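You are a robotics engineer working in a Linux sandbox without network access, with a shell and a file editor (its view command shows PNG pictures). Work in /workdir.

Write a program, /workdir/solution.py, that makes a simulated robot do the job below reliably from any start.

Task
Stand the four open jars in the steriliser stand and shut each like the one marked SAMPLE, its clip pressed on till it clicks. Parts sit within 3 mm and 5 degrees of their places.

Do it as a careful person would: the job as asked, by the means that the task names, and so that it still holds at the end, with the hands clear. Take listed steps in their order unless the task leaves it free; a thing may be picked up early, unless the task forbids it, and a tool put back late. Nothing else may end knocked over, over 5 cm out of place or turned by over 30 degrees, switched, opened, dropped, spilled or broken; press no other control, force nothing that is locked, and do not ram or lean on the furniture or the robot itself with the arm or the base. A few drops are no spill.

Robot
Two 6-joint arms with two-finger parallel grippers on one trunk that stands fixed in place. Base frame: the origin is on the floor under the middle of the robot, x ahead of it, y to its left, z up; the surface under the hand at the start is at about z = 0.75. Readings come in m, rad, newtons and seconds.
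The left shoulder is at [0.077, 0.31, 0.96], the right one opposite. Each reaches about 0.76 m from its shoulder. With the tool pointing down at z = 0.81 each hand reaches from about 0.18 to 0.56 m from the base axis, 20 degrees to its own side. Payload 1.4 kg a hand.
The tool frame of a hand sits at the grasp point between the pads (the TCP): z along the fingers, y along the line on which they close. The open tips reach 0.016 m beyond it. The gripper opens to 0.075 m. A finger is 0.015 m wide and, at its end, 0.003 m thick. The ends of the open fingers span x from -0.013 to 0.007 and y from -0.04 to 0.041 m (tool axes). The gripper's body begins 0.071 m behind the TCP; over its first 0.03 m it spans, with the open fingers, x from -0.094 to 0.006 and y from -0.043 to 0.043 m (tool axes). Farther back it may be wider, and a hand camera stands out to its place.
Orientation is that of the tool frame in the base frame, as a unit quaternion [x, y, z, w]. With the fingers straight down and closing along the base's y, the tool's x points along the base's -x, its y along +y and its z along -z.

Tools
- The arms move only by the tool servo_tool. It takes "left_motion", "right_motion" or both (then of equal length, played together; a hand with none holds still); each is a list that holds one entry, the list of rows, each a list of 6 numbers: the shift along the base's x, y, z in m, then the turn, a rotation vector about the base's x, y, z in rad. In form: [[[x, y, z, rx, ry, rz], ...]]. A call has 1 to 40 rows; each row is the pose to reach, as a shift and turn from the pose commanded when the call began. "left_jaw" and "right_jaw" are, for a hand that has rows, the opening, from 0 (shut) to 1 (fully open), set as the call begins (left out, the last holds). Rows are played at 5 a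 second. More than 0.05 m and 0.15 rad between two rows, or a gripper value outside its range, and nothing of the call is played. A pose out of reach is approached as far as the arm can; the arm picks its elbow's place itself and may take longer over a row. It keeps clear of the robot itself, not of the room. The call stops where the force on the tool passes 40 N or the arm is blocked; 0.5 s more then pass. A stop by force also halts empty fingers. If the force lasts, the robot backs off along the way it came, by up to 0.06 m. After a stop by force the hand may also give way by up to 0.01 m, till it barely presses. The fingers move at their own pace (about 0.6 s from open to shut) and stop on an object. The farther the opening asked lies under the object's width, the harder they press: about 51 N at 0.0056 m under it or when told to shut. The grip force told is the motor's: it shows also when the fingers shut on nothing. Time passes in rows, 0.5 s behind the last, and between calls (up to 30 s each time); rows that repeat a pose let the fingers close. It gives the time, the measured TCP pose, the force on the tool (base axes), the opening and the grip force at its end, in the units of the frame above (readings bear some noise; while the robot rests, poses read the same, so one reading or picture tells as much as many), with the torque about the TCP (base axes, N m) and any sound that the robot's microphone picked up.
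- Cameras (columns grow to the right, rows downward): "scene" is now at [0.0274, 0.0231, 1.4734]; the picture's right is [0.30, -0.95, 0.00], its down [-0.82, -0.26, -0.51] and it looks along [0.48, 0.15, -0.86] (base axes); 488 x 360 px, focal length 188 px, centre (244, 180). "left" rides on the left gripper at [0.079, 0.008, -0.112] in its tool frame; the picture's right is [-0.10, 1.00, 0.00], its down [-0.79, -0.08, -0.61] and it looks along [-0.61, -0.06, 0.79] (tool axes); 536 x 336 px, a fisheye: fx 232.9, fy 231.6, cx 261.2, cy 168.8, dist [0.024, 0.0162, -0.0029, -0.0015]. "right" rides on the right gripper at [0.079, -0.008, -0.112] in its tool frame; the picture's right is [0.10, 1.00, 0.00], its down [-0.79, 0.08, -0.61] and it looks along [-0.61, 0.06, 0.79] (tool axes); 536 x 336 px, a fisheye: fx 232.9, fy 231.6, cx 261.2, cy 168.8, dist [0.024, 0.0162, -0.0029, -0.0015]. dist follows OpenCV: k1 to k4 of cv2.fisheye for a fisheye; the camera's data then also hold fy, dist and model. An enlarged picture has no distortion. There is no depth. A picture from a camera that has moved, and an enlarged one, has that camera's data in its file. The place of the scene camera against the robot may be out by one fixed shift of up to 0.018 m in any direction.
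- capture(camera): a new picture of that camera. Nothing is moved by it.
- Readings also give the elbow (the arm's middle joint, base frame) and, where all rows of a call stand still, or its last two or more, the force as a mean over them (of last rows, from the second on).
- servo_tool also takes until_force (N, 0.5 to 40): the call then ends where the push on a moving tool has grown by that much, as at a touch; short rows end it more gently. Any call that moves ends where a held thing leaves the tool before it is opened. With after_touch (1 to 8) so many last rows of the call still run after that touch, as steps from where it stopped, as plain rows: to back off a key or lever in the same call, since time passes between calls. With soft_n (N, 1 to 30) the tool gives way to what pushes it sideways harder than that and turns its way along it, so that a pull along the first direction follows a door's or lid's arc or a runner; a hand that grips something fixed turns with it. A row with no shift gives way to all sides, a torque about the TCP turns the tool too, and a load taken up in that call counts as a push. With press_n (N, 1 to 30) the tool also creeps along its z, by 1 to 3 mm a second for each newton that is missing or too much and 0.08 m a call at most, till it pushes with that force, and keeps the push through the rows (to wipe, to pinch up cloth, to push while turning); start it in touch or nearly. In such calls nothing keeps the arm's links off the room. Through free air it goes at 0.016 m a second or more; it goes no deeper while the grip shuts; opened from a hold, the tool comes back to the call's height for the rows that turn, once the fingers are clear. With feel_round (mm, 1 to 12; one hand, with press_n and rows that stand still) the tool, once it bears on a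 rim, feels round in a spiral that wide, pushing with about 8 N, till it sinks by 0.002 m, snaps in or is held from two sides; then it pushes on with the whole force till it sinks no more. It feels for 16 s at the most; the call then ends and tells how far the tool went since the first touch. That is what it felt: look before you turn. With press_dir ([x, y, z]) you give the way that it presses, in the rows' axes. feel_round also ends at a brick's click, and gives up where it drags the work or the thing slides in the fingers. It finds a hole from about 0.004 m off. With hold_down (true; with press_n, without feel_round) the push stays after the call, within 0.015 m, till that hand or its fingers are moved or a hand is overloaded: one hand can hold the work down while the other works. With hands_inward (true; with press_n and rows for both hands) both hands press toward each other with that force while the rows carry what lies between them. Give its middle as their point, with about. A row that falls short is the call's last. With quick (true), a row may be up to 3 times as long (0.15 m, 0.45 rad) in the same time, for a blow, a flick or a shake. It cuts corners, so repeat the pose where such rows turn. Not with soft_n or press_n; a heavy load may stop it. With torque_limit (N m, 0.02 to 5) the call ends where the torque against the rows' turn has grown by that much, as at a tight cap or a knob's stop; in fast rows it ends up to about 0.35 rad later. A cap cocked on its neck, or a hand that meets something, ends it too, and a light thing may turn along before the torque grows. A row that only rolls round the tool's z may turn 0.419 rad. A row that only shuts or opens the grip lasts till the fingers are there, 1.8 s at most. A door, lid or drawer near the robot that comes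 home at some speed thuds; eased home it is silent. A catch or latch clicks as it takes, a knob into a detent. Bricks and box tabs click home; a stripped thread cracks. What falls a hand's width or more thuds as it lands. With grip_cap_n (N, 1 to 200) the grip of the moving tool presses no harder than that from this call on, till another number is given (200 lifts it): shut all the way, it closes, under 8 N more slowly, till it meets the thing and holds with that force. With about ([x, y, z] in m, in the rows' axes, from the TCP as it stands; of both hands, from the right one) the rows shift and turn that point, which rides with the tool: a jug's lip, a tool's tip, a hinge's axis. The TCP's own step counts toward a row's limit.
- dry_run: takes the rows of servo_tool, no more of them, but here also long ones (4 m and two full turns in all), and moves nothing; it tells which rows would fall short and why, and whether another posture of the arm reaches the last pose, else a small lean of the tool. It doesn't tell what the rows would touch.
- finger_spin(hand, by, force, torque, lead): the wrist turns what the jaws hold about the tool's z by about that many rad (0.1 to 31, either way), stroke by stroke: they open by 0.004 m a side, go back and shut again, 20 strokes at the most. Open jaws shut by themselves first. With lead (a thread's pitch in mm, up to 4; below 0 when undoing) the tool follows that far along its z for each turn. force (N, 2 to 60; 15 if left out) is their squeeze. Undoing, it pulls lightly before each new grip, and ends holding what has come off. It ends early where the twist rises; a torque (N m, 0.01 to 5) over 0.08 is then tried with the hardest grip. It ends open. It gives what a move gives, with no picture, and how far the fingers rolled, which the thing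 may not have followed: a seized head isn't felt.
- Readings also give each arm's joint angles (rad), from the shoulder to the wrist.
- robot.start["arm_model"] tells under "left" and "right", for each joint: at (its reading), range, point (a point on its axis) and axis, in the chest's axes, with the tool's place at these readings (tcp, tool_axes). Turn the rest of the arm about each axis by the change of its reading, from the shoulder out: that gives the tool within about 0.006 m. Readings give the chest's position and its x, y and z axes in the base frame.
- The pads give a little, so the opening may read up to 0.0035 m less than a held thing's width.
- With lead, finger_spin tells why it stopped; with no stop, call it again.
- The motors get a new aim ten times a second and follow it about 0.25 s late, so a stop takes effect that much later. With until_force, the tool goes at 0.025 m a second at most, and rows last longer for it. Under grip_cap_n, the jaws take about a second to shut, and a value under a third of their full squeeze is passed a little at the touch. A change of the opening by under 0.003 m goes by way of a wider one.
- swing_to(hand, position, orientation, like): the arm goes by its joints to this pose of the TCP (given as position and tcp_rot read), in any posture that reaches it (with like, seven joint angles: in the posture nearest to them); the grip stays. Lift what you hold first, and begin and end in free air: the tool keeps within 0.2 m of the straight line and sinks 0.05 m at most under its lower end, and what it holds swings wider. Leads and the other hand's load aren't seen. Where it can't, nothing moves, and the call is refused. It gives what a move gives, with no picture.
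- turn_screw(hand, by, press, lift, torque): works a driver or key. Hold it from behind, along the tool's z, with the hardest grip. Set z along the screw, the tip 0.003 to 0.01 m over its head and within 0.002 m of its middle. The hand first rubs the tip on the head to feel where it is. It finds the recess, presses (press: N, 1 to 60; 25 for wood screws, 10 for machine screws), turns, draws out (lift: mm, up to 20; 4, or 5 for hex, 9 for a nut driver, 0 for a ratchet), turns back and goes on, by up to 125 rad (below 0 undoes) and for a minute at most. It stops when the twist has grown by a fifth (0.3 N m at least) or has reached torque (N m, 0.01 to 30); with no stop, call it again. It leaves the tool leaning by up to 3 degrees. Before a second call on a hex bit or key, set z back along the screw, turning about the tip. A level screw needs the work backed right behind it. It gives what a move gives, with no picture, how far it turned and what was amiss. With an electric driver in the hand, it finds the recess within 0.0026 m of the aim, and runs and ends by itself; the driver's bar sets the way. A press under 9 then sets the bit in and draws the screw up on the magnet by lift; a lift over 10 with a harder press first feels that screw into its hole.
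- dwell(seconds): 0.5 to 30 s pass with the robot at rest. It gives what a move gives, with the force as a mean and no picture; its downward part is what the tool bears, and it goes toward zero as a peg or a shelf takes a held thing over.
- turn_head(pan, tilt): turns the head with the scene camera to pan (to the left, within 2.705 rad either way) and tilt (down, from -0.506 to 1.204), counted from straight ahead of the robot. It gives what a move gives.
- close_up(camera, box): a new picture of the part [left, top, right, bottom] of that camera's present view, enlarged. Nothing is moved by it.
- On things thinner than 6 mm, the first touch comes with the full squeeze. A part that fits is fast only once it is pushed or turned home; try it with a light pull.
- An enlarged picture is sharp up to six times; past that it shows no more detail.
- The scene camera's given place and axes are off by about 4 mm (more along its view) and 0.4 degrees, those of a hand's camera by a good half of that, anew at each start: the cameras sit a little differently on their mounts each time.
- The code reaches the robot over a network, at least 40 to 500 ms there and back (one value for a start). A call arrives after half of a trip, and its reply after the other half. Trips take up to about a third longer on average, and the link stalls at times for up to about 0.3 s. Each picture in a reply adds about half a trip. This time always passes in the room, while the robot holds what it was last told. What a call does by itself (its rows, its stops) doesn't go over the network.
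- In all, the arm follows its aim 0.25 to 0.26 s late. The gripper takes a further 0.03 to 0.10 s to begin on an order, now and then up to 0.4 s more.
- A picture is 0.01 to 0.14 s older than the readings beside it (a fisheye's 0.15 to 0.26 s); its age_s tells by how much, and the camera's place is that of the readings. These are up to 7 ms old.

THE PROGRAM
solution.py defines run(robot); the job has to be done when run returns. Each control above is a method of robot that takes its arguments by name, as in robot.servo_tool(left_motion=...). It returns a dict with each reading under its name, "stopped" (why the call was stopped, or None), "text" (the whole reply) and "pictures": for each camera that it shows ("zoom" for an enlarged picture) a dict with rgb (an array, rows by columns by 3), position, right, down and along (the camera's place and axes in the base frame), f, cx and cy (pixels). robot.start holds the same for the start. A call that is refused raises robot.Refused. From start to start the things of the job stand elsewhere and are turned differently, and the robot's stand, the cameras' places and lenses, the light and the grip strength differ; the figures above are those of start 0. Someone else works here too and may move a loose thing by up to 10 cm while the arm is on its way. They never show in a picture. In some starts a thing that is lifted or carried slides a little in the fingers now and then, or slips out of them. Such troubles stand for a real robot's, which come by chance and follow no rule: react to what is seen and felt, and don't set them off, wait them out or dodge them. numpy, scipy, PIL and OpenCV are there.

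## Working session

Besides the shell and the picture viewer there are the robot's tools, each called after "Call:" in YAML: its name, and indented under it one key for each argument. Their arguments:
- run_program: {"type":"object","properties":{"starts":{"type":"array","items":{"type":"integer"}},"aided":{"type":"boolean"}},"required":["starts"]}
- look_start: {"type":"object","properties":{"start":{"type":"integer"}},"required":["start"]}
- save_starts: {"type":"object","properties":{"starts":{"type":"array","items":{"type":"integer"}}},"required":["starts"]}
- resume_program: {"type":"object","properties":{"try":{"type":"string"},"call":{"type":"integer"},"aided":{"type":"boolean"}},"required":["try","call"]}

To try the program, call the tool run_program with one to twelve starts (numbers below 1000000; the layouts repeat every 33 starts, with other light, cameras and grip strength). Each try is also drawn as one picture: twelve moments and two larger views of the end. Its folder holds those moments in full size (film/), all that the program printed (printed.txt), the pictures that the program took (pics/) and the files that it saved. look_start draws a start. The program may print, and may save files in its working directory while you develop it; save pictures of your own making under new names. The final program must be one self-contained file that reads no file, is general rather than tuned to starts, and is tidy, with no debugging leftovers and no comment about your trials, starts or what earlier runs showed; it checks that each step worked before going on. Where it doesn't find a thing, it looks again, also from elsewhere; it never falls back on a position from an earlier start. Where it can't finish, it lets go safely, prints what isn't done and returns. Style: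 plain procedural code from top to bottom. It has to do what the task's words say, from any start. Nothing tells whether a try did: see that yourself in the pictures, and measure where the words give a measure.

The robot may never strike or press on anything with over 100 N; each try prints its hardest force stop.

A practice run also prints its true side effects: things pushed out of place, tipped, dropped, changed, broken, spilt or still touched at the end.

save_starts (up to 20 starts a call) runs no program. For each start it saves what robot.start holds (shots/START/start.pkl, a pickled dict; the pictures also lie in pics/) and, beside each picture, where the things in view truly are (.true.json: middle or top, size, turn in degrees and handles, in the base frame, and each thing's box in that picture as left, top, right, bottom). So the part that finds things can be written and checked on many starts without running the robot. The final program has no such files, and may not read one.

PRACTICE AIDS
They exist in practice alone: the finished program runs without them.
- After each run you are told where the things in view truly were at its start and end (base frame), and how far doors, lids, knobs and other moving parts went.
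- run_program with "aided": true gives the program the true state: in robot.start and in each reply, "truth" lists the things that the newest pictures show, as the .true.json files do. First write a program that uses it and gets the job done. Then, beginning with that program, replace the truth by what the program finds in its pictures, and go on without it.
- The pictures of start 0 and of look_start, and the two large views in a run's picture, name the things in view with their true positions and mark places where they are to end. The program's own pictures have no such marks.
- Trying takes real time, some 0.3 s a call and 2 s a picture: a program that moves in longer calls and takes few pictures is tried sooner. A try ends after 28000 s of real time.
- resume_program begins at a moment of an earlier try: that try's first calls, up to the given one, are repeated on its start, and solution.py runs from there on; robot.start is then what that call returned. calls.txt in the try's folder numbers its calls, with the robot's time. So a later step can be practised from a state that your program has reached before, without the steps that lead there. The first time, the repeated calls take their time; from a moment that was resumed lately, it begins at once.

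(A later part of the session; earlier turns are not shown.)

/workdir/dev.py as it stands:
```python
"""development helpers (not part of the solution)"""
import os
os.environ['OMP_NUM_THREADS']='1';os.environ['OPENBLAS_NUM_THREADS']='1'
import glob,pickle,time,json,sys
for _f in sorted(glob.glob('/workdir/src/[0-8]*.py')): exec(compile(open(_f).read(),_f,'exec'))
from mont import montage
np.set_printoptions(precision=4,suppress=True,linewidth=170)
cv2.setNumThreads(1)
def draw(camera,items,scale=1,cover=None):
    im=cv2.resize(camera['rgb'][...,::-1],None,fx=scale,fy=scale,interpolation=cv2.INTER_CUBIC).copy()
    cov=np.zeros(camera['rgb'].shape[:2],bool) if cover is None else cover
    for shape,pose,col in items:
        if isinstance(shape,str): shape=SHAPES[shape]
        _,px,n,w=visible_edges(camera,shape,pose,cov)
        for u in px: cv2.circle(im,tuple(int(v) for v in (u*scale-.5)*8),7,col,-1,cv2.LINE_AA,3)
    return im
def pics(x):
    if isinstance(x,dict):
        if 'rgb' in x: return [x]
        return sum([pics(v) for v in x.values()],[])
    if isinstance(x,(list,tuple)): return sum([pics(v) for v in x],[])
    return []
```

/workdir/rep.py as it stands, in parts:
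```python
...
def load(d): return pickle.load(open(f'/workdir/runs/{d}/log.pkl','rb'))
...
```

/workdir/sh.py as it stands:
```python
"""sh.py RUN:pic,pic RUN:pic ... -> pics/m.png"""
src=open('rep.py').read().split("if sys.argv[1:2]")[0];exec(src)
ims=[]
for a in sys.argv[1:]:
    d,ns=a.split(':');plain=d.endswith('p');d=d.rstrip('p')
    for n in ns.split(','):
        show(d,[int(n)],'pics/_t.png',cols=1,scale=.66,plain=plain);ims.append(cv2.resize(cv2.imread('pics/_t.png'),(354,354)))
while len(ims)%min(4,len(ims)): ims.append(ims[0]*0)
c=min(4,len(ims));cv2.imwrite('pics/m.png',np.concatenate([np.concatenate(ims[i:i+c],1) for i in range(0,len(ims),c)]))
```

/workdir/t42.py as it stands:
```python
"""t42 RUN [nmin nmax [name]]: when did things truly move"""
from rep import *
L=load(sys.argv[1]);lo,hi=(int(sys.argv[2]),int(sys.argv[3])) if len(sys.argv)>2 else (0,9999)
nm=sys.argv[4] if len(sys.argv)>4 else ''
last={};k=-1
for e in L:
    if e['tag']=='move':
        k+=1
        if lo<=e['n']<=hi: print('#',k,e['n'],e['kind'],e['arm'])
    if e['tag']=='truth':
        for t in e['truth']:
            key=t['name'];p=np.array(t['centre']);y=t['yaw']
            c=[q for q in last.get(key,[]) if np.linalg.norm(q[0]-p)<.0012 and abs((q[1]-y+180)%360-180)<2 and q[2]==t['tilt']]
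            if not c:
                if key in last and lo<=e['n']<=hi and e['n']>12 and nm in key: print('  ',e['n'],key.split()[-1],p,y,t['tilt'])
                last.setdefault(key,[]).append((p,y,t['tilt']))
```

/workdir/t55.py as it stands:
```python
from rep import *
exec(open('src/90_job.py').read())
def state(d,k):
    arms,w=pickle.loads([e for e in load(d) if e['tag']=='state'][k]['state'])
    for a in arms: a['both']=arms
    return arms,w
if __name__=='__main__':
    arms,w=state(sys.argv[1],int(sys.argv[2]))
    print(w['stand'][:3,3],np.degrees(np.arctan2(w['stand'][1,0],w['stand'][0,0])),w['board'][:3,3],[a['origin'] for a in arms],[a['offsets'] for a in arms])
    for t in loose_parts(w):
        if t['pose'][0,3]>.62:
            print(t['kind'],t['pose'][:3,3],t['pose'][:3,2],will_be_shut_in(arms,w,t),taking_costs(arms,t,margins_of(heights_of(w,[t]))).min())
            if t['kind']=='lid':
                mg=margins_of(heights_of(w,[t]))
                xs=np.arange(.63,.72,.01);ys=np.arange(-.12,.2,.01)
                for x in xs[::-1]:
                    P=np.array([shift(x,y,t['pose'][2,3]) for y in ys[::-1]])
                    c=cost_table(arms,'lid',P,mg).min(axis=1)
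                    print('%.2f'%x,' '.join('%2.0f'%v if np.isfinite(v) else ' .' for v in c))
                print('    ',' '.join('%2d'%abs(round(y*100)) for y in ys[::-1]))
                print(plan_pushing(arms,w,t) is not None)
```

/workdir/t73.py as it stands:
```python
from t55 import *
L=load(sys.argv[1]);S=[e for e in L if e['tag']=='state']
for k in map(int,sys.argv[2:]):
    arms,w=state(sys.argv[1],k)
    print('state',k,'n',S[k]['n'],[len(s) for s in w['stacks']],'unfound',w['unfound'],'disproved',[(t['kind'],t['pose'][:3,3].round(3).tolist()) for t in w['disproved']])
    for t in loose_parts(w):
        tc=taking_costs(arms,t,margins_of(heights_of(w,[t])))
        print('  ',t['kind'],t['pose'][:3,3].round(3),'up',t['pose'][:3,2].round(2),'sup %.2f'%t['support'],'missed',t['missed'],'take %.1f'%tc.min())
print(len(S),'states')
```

View /workdir/runs/039_start168/film.png

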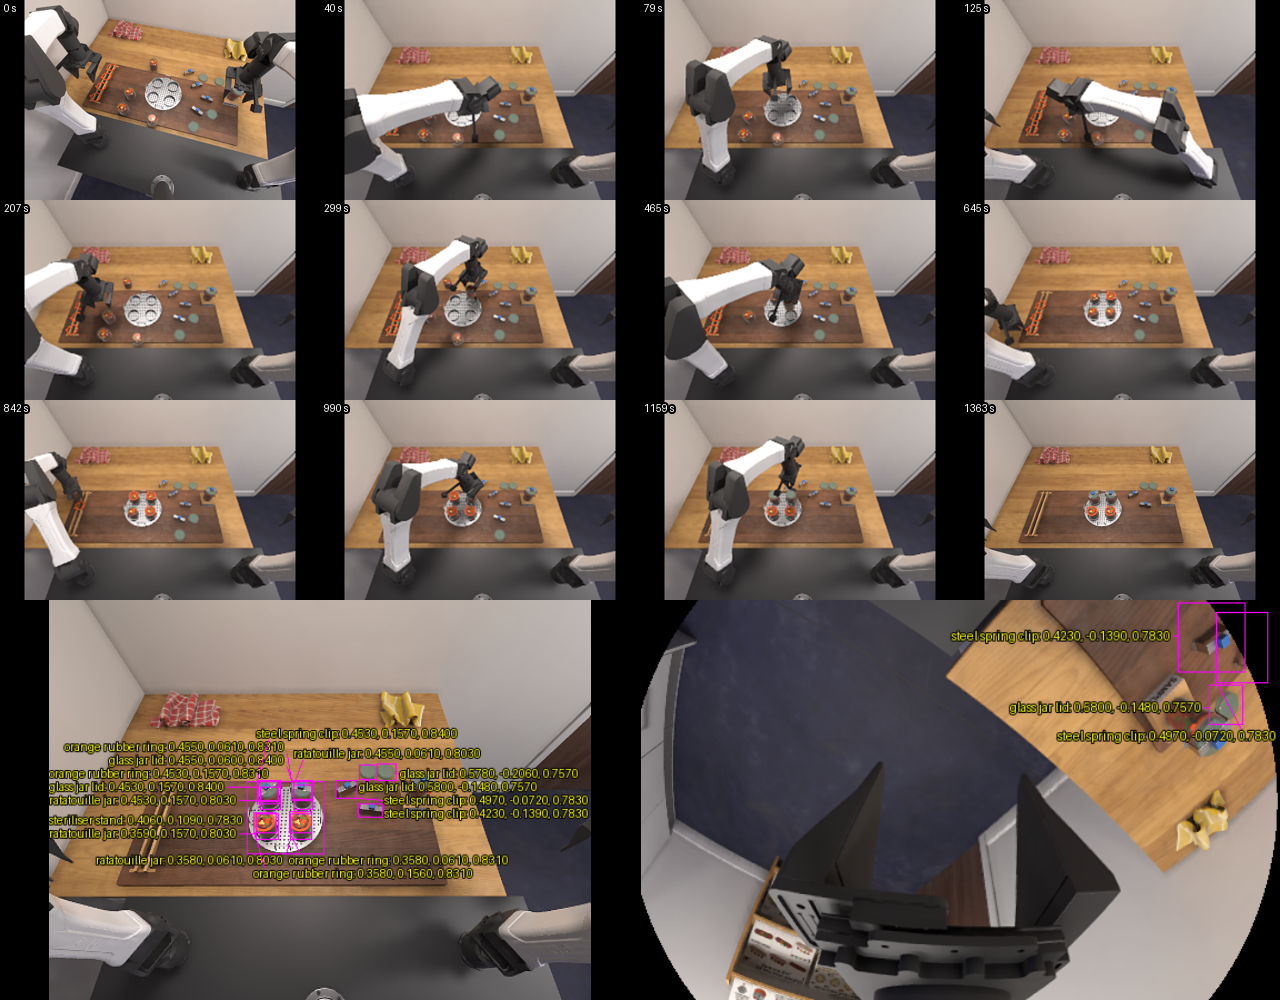

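```bash
cd /workdir && python3 rep.py 039_start160 18 19 2>&1 | grep -v '^$\|holes' | cut -c1-170 | head -70; python3 t42.py 039_start160 700 1000 | head -40
```

```text
#18 n787 t1539 clip right 54° [601. 123. 750.]->[365. 163. 819.] SEAT cost 7.0 cpu 12
  fit792 refit clip 0.70 (-0.6 -0.8 -1.6|-0.6 -0.5 -2.1)
  creep (-0.8 -1.0 -36.3) (0.8 -0.4 -7.2) (0.3 0.5 -0.9) rot [ 0.7 -0.6 -0.3]
  took True 16.7
  fit802 held_part clip 0.82 (0.5 1.5 -0.4|-4.0 2.3 0.7)
  fit802 stack_foot None 0.42 (-0.2 -1.2 3.3|0.0 0.0 0.0)
  fit808 held_part clip 0.82 (-0.1 -0.0 -0.2|-1.1 0.8 0.2)
  fit808 stack_foot None 0.44 (0.6 0.2 3.1|0.0 0.0 0.0)
  creep (-0.4 -1.1 -15.7) (0.7 0.6 -0.1) (-0.1 -0.2 -1.1) rot [0.1 0.4 0.4]
  creep (-0.1 -0.2 -29.6) (0.9 -0.1 -8.3) (0.2 -0.1 -0.2) rot [ 1.6 -0.5  0.5]
  creep (0.2 -0.1 -4.2) (0.5 -0.6 -0.9) rot [ 1.7 -0.6  0.4]
   lower True
  play 814 press_home 4 (361.6 160.6 818.9) [  8.  59.  41.  81. -21.  15.] w16.7 -4
  play 818 press_home 5 (360.9 161.7 818.0) [  6.  75.  50. 142. -18.  15.] w16.7 -6
   press_home False
  fit823 stack_foot None 0.71 (0.0 1.0 3.3|0.0 0.0 0.0)
   clip_offset [-0.     -0.001   0.0544]
  !! 824 None ['heard: snap']
  fit830 held_part clip 0.83 (-1.0 -1.0 -0.4|-0.0 0.7 -0.2)
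  fit830 stack_foot None 0.27 (-2.9 0.3 3.0|0.0 0.0 0.0)
  creep (8.8 13.3 4.9) rot [ 0.8 -3.2  0.5]
   lower False
  fit837 held_part clip 0.82 (0.0 -0.1 0.0|-0.1 -0.1 -0.3)
  fit837 stack_foot None 0.28 (-1.7 0.2 4.2|0.0 0.0 0.0)
  creep (7.6 12.5 4.4) rot [ 0.9 -2.3  0.6]
   lower False
  fit844 held_part clip 0.81 (0.0 -0.1 0.0|-0.0 -0.1 -0.2)
  fit844 stack_foot None 0.24 (-2.1 1.4 1.2|0.0 0.0 0.0)
  creep (7.1 9.9 0.3) (7.0 9.5 0.2) rot [ 1.4 -0.2  0.9]
   lower False
  fit851 held_part clip 0.82 (0.0 -0.1 -0.0|-0.0 -0.1 -0.2)
  fit851 stack_foot None 0.25 (-1.0 3.4 2.1|0.0 0.0 0.0)
  creep (5.5 7.8 -4.0) (4.2 5.8 5.4) rot [ 0.4 -0.5  0.2]
   lower False
  fit859 held_part clip 0.75 (0.2 -0.0 -0.1|-0.3 0.0 0.1)
  creep (-18.6 -13.6 -24.5) (-4.5 -4.4 -18.8) rot [-0.9  1.1  0.1]
   lower True
  fit864 refit clip 0.58 (4.5 3.7 0.9|-3.0 -0.5 -0.2)
  put False (230.7 -199.2 770.9) (-131.6 -265.9 -47.8)
#19 n874 t1711 clip right 59° [ 231. -199.  771.]->[349. -36. 762.] rest cost 15.5 cpu 11
  fit879 refit clip 0.49 (2.7 1.9 -2.7|3.1 -5.8 -0.1)
  fit885 refit clip 0.45 (3.6 1.6 -3.5|3.7 -6.5 0.5)
  fit891 refit clip 0.38 (4.4 -0.8 0.7|-1.2 -3.6 -1.2)
  took False 74.8
  fit912 refit clip 0.24 (-0.4 2.7 -2.7|-0.1 -6.0 -1.9)
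# 16 703 clip right
   726 clip [ 0.349 -0.039  0.818] 44.0 4
   734 clip [ 0.348 -0.039  0.783] 47.0 0
# 17 744 clip left
   765 clip [0.361 0.063 0.887] 59.0 5
   777 clip [0.364 0.062 0.84 ] 61.0 0
# 18 787 clip right
   802 clip [0.364 0.16  0.886] -28.0 5
   808 clip [0.362 0.155 0.888] -29.0 10
   823 clip [0.361 0.157 0.84 ] -30.0 1
   830 lid [0.354 0.142 0.863] 164.0 2
   830 jar [0.352 0.143 0.826] -5.0 2
   830 ring [0.354 0.143 0.854] 54.0 2
   830 clip [0.354 0.143 0.863] -30.0 2
   837 lid [0.355 0.143 0.864] 165.0 2
   837 jar [0.354 0.144 0.826] -4.0 2
   837 ring [0.355 0.143 0.855] 54.0 2
   837 clip [0.355 0.144 0.863] -30.0 2
   844 lid [0.356 0.145 0.868] 165.0 1
   844 jar [0.354 0.146 0.83 ] -4.0 1
   844 ring [0.355 0.146 0.859] 55.0 1
   844 clip [0.355 0.146 0.868] -30.0 1
   851 lid [0.357 0.147 0.872] 165.0 2
   851 jar [0.356 0.149 0.835] -4.0 2
   851 ring [0.357 0.148 0.863] 55.0 2
   851 clip [0.357 0.148 0.872] -29.0 2
   859 ring [0.362 0.025 0.816] -3.0 76
   859 lid [ 0.268 -0.182  0.798] 119.0 81
   859 jar [ 0.234 -0.198  0.793] -59.0 81
   859 ring [ 0.26  -0.186  0.797] 1.0 81
   859 jar [0.362 0.053 0.81 ] -170.0 76
   859 lid [0.361 0.016 0.818] -5.0 76
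   859 clip [0.361 0.017 0.819] 16.0 76
   859 clip [ 0.267 -0.182  0.799] -64.0 81
   864 lid [ 0.252 -0.189  0.791] 121.0 86
   864 jar [ 0.219 -0.207  0.789] -58.0 86
   864 ring [ 0.244 -0.192  0.791] -32.0 85
   864 clip [ 0.251 -0.189  0.792] -61.0 86
# 19 874 clip right
# 20 948 clip right
```

View /workdir/runs/039_start160/film.png

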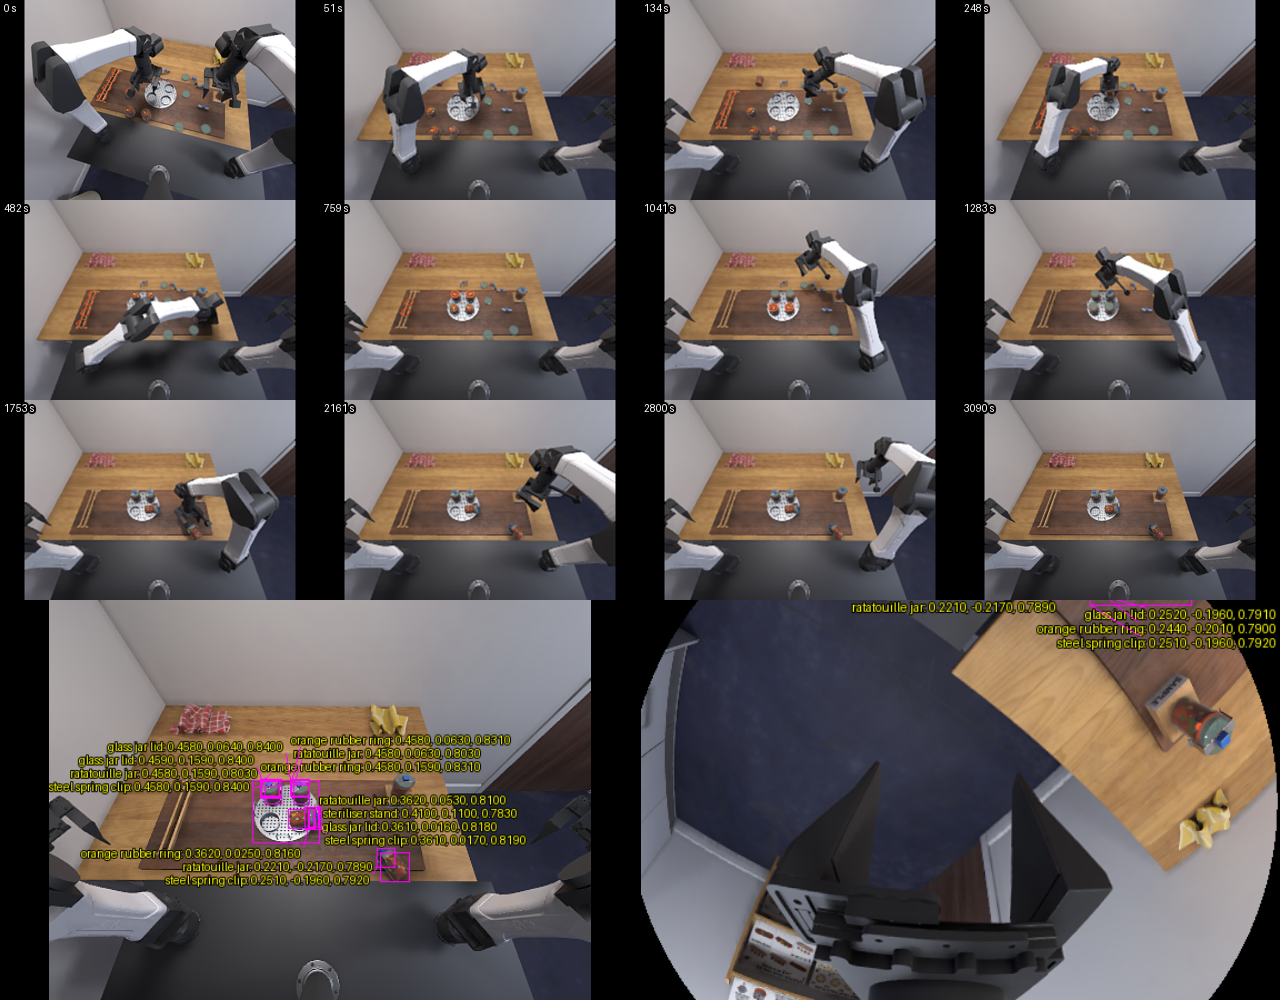

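```bash
cd /workdir && python3 rep.py 039_start164 12 12 2>&1 | grep -v '^$\|holes\|creep' | cut -c1-150 | head -14; python3 t73.py 039_start164 12 13 17 19 20 23 25 30 2>&1 | cut -c1-250; python3 t42.py 039_start164 500 1900 | grep -v '^#' | head -40
```

```text
#12 n565 t1141 lid left 25° [ 214. -157.  762.]->[361. 212. 832.] SEAT cost 7.1 cpu 0
  fit570 refit lid 0.31 (-1.0 -1.8 5.1|-1.4 0.1 -0.6)
  took False 74.6
state 12 n 565 [3, 3, 2, 3] unfound 0 disproved []
   clip [ 0.559 -0.089  0.758] up [0.13 0.04 0.99] sup 0.89 missed 0 take 1.2
   clip [0.554 0.006 0.758] up [ 0.12 -0.02  0.99] sup 0.85 missed 0 take 1.5
   clip [ 0.511 -0.052  0.762] up [-0.01  0.01  1.  ] sup 0.80 missed 0 take 0.8
   clip [0.56  0.215 0.757] up [ 0.14 -0.02  0.99] sup 0.79 missed 0 take 0.5
   lid [ 0.214 -0.157  0.762] up [-0.4  -0.    0.91] sup 0.49 missed 0 take 4.2
state 13 n 735 [3, 3, 2, 3] unfound 1 disproved [('lid', [0.214, -0.157, 0.762])]
   clip [ 0.559 -0.089  0.758] up [0.13 0.04 0.99] sup 0.89 missed 0 take 1.2
   clip [0.554 0.006 0.758] up [ 0.12 -0.02  0.99] sup 0.84 missed 0 take 1.5
   clip [ 0.511 -0.052  0.762] up [-0.01  0.01  1.  ] sup 0.80 missed 0 take 0.8
   clip [0.56  0.215 0.757] up [ 0.14 -0.02  0.99] sup 0.79 missed 0 take 0.5
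state 17 n 865 [4, 4, 2, 3] unfound 1 disproved [('lid', [0.214, -0.157, 0.762])]
   clip [0.553 0.006 0.756] up [ 0.17 -0.01  0.99] sup 0.85 missed 1 take 1.6
   clip [0.56  0.215 0.757] up [ 0.14 -0.02  0.99] sup 0.78 missed 0 take 0.5
state 19 n 950 [4, 4, 2, 4] unfound 1 disproved [('lid', [0.214, -0.157, 0.762])]
   clip [0.553 0.006 0.756] up [ 0.17 -0.01  0.99] sup 0.84 missed 1 take 1.6
state 20 n 972 [4, 4, 2, 4] unfound 0 disproved []
   clip [0.555 0.005 0.757] up [ 0.17 -0.    0.99] sup 0.00 missed 1 take 1.6
   lid [ 0.213 -0.16   0.76 ] up [-0.39  0.01  0.92] sup 0.00 missed 0 take 4.2
state 23 n 1334 [4, 4, 2, 4] unfound 1 disproved [('lid', [0.213, -0.16, 0.76])]
   clip [0.555 0.005 0.757] up [ 0.17 -0.    0.99] sup 0.84 missed 1 take 1.6
state 25 n 1527 [4, 4, 2, 4] unfound 1 disproved [('lid', [0.213, -0.16, 0.76])]
   clip [0.555 0.005 0.757] up [ 0.17 -0.    0.98] sup 0.84 missed 1 take 1.6
state 30 n 1828 [4, 4, 3, 4] unfound 0 disproved []
   clip [0.555 0.005 0.758] up [0.17 0.   0.99] sup 0.80 missed 1 take 1.6
32 states
   510 lid [0.458 0.208 0.877] -47.0 3
   522 jar [0.46  0.209 0.803] -41.0 0
   522 lid [0.46  0.209 0.84 ] -45.0 0
   522 ring [0.46  0.209 0.831] 102.0 0
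   547 lid [0.363 0.111 0.871] -162.0 3
   555 lid [0.362 0.113 0.84 ] -160.0 0
   751 clip [0.457 0.112 0.885] -46.0 3
   764 clip [0.458 0.112 0.84 ] -45.0 0
   789 clip [0.35  0.011 0.814] 44.0 3
   795 clip [0.35  0.009 0.816] 44.0 7
   803 clip [0.35  0.011 0.783] 45.0 0
   828 clip [0.458 0.209 0.892] 59.0 5
   840 ring [0.459 0.21  0.831] 101.0 0
   840 clip [0.459 0.209 0.84 ] 60.0 0
   895 clip [0.346 0.309 0.819] 149.0 3
   904 clip [0.349 0.31  0.783] 152.0 0
   930 clip [0.359 0.114 0.885] 59.0 7
   940 lid [0.361 0.112 0.84 ] -161.0 0
   940 clip [0.362 0.112 0.84 ] 61.0 0
   1764 lid [ 0.265 -0.107  0.804] 89.0 2
   1772 lid [ 0.265 -0.107  0.769] 91.0 0
   1807 lid [0.363 0.208 0.879] 134.0 4
   1818 lid [0.363 0.209 0.84 ] 136.0 0
   1818 jar [0.363 0.208 0.803] -148.0 0
```

View /workdir/runs/039_start164/film.png

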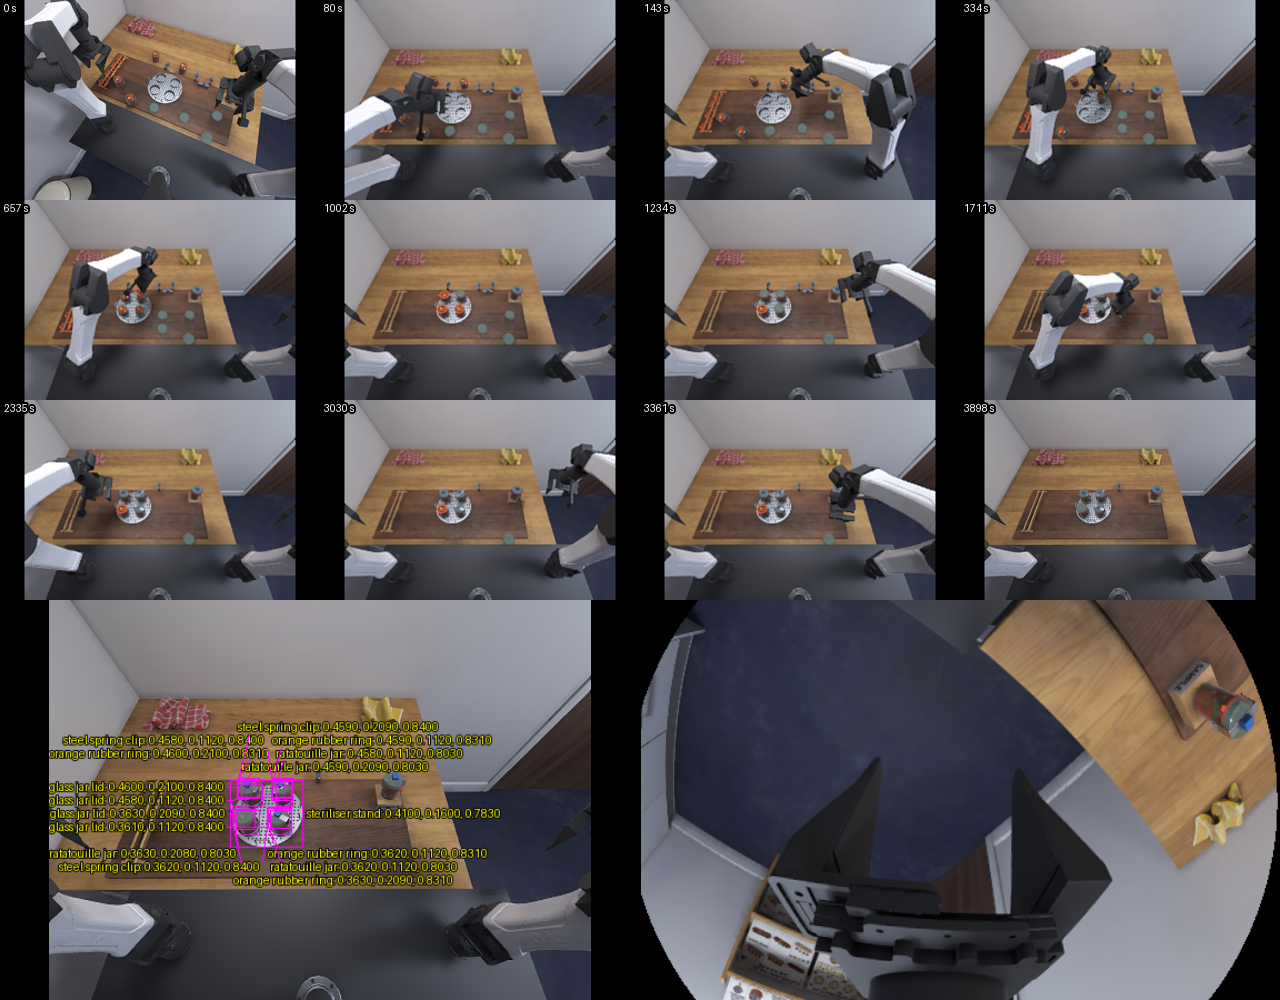

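```bash
cd /workdir && cat > t74.py <<'EOF'
from t55 import *
L=load('039_start164')
print([(t['centre'],t['tilt']) for t in [e for e in L if e['tag']=='truth'][0]['truth'] if 'lid' in t['name']])
seen={}
for e in L:
    if e['tag']=='fit' and e['kind']=='lid' and e['n']>560 and np.linalg.norm(e['pose'][:2,3]-[.213,-.16])<.02:
        if e['pic'] not in seen or e['support']>seen[e['pic']][0]: seen[e['pic']]=(round(e['support'],2),e['pose'][:3,3].round(3).tolist(),e['pose'][:3,2].round(2).tolist())
for k,v in seen.items(): print(k,v)
EOF
python3 t74.py | head -30; python3 sh.py 039_start164:570,977 039_start164p:570,977
```

```text
[([0.27, -0.015, 0.769], 0), ([0.212, -0.159, 0.769], 25), ([0.257, 0.165, 0.769], 0), ([0.353, -0.18, 0.769], 0)]
570 (np.float64(0.34), [0.211, -0.158, 0.768], [-0.42, 0.04, 0.91])
585 (np.float64(0.48), [0.212, -0.16, 0.759], [-0.39, 0.0, 0.92])
590 (np.float64(0.47), [0.211, -0.16, 0.759], [-0.39, 0.01, 0.92])
596 (np.float64(0.47), [0.213, -0.16, 0.759], [-0.39, 0.0, 0.92])
622 (np.float64(0.63), [0.212, -0.16, 0.758], [-0.39, -0.0, 0.92])
969 (np.float64(0.5), [0.213, -0.16, 0.76], [-0.39, 0.01, 0.92])
977 (np.float64(0.36), [0.211, -0.157, 0.761], [-0.43, -0.03, 0.9])
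992 (np.float64(0.47), [0.212, -0.159, 0.759], [-0.38, 0.0, 0.92])
997 (np.float64(0.46), [0.211, -0.16, 0.759], [-0.38, 0.01, 0.92])
1003 (np.float64(0.48), [0.213, -0.159, 0.759], [-0.39, 0.0, 0.92])
1029 (np.float64(0.64), [0.212, -0.159, 0.759], [-0.39, -0.0, 0.92])
1161 (np.float64(0.51), [0.213, -0.16, 0.76], [-0.39, 0.01, 0.92])
1169 (np.float64(0.09), [0.222, -0.157, 0.764], [-0.4, 0.01, 0.92])
1184 (np.float64(0.47), [0.212, -0.159, 0.759], [-0.39, 0.0, 0.92])
1189 (np.float64(0.46), [0.211, -0.16, 0.759], [-0.38, 0.01, 0.92])
1195 (np.float64(0.47), [0.213, -0.16, 0.759], [-0.39, 0.0, 0.92])
1221 (np.float64(0.64), [0.211, -0.16, 0.758], [-0.39, 0.0, 0.92])
1353 (np.float64(0.5), [0.213, -0.16, 0.76], [-0.39, 0.01, 0.92])
1361 (np.float64(0.18), [0.214, -0.159, 0.765], [-0.39, -0.0, 0.92])
1376 (np.float64(0.46), [0.211, -0.16, 0.759], [-0.38, 0.0, 0.92])
1382 (np.float64(0.46), [0.211, -0.16, 0.759], [-0.38, 0.01, 0.92])
1388 (np.float64(0.48), [0.213, -0.16, 0.759], [-0.39, 0.0, 0.92])
1414 (np.float64(0.64), [0.211, -0.16, 0.758], [-0.39, 0.0, 0.92])
1546 (np.float64(0.49), [0.212, -0.16, 0.76], [-0.39, 0.01, 0.92])
1555 (np.float64(0.36), [0.211, -0.158, 0.768], [-0.41, 0.03, 0.91])
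1561 (np.float64(0.34), [0.211, -0.158, 0.763], [-0.41, 0.01, 0.91])
1576 (np.float64(0.46), [0.212, -0.159, 0.759], [-0.38, 0.01, 0.92])
1582 (np.float64(0.47), [0.211, -0.16, 0.759], [-0.38, 0.01, 0.92])
1588 (np.float64(0.49), [0.213, -0.16, 0.759], [-0.39, 0.0, 0.92])
```

View /workdir/pics/m.png

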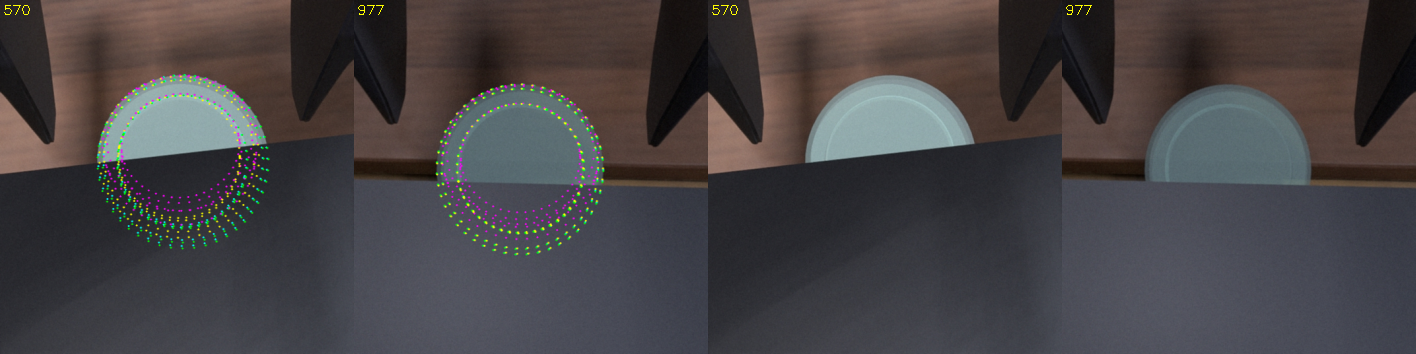

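```bash
cd /workdir && sed -n 1,25p rep.py | cut -c1-220; cat t56.py | cut -c1-250; python3 rep.py 039_start166 0 8 2>&1 | grep '^#\|push' | cut -c1-120; python3 t42.py 039_start166 0 2000 lid | grep -v '^#' | head
```

```text
"""rep.py RUN [from_move to_move] : what a logged try did"""
from dev import *
import zlib
def load(d): return pickle.load(open(f'/workdir/runs/{d}/log.pkl','rb'))
def cam_of(L,n,tag='pic'):
    e=[e for e in L if e['tag']==tag and e['n']==n][0];return dict(e['cam'],rgb=cv2.imdecode(e['png'],1)[...,::-1].copy())
def cover_of(f,c): return np.zeros(c['rgb'].shape[:2],bool) if f['cover'] is None else np.unpackbits(np.frombuffer(zlib.decompress(f['cover']),np.uint8))[:c['rgb'].shape[0]*c['rgb'].shape[1]].reshape(c['rgb'].shape[:2]).
def mm(v): return '('+' '.join('%.1f'%(x*1e3) for x in v[:3])+('|'+' '.join('%.1f'%np.degrees(x) for x in v[3:]) if len(v)>3 else '')+')'
def lean(T): return np.degrees(np.arccos(np.clip(-T[2,2],-1,1)))
def show(d,ns,out='pics/m.png',cols=4,scale=.75,plain=False):
    L=load(d);ims=[]
    for n in ns:
        c=cam_of(L,n);im=c['rgb'][...,::-1].copy()
        for f,col in zip([] if plain else [e for e in L if e['tag']=='fit' and e['pic']==n],((255,255,0),(0,255,0),(255,0,255),(0,255,255))):
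            im=draw(dict(c,rgb=im[...,::-1],pose=f.get('campose',c['pose'])),[(f['kind'] or f['shape'],f['pose'],col)],cover=cover_of(f,c))
        ims.append(im[::-1,::-1].copy())
    montage(ims,out,cols,scale,[str(n) for n in ns])
def report(d,a=0,b=99,plays=False):
    L=load(d);k=-1;line='';quiet=False;last=None
    for e in L:
        t=e['tag']
        if t=='move': k+=1
        if not a<=max(k,0)<=b: continue
        if t=='move': print('\n#%d n%d t%d %s %s %d° %s->%s %s cost %.1f cpu %.0f'%(k,e['n'],e['t'],e['kind'],e['arm'],lean(e['hold']),(e['pose'][:3,3]*1e3).round(),(e['goal'][:3,3]*1e3).round(),'SEAT' if e['final'] else
        elif t=='in' and e['f']=='search': quiet=True
from rep import *
n=0
for d in sorted(sum([glob.glob('runs/%s*'%p) for p in sys.argv[1:]],[])):
    d=os.path.basename(d)
    try: L=load(d)
    except: continue
    prev=None
    for i,e in enumerate(L):
        if e['tag']=='move': mv=e
        if e['tag']=='crept': cr=e
        if e['tag']=='creep': tg=e['target']
        if e['tag']=='play':
            if e['by']=='press_home' and prev['by']!='press_home':
                ok=any(q['tag']=='call' and q['n']==e['n'] and q['snd'] for q in L[i-3:i+1])
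                st=step_between(tg,e['tip']);loc=np.r_[st[:3]@tg[:3,:3],st[3:]@tg[:3,:3]];s0=-cr['miss'];l0=np.r_[s0[:3]@tg[:3,:3],s0[3:]@tg[:3,:3]]
                n+=1
                if not ok or n%6==0: print(d,e['n'],mv['arm'][0],round(lean(mv['hold'])),'ok' if ok else 'NO',mm(l0),mm(loc),(e['lag']*1e3).round(),e['joints'].round(1))
            prev=e
print(n)
#0 n89 t156 jar left 54° [687.  62. 752.]->[355. -89. 762.] rest cost 5.1 cpu 12
#1 n139 t278 lid right 44° [688. -26. 751.]->[679.   8. 751.] rest cost 37.6 cpu 8
   push True
#2 n162 t330 lid right 50° [686.   5. 752.]->[686.  40. 752.] rest cost 33.1 cpu 8
   push True
#3 n183 t375 lid left 54° [689.  37. 753.]->[689.   2. 753.] rest cost 38.9 cpu 8
   push True
#4 n204 t420 lid right 50° [692.   6. 753.]->[683.  39. 753.] rest cost 32.1 cpu 8
   push True
#5 n232 t484 lid left 55° [694.  42. 753.]->[694.   7. 753.] rest cost 38.4 cpu 8
   push True
#6 n259 t542 lid right 50° [693.   7. 753.]->[684.  41. 753.] rest cost 32.3 cpu 8
   push True
#7 n288 t609 lid left 55° [695.  44. 753.]->[695.   9. 753.] rest cost 43.5 cpu 7
   push True
#8 n315 t668 lid right 50° [692.   9. 753.]->[683.  43. 753.] rest cost 31.4 cpu 8
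   push True
   152 lid [0.688 0.003 0.757] -141.0 0
   173 lid [0.691 0.034 0.757] -142.0 0
   194 lid [0.697 0.006 0.757] -135.0 0
   222 lid [0.692 0.037 0.757] -143.0 0
   249 lid [0.698 0.008 0.757] -138.0 0
   278 lid [0.692 0.04  0.757] -143.0 0
   305 lid [0.698 0.01  0.757] -138.0 0
   332 lid [0.693 0.04  0.757] -146.0 0
   698 lid [0.558 0.012 0.876] -61.0 2
   706 lid [0.56  0.012 0.84 ] -60.0 0
```

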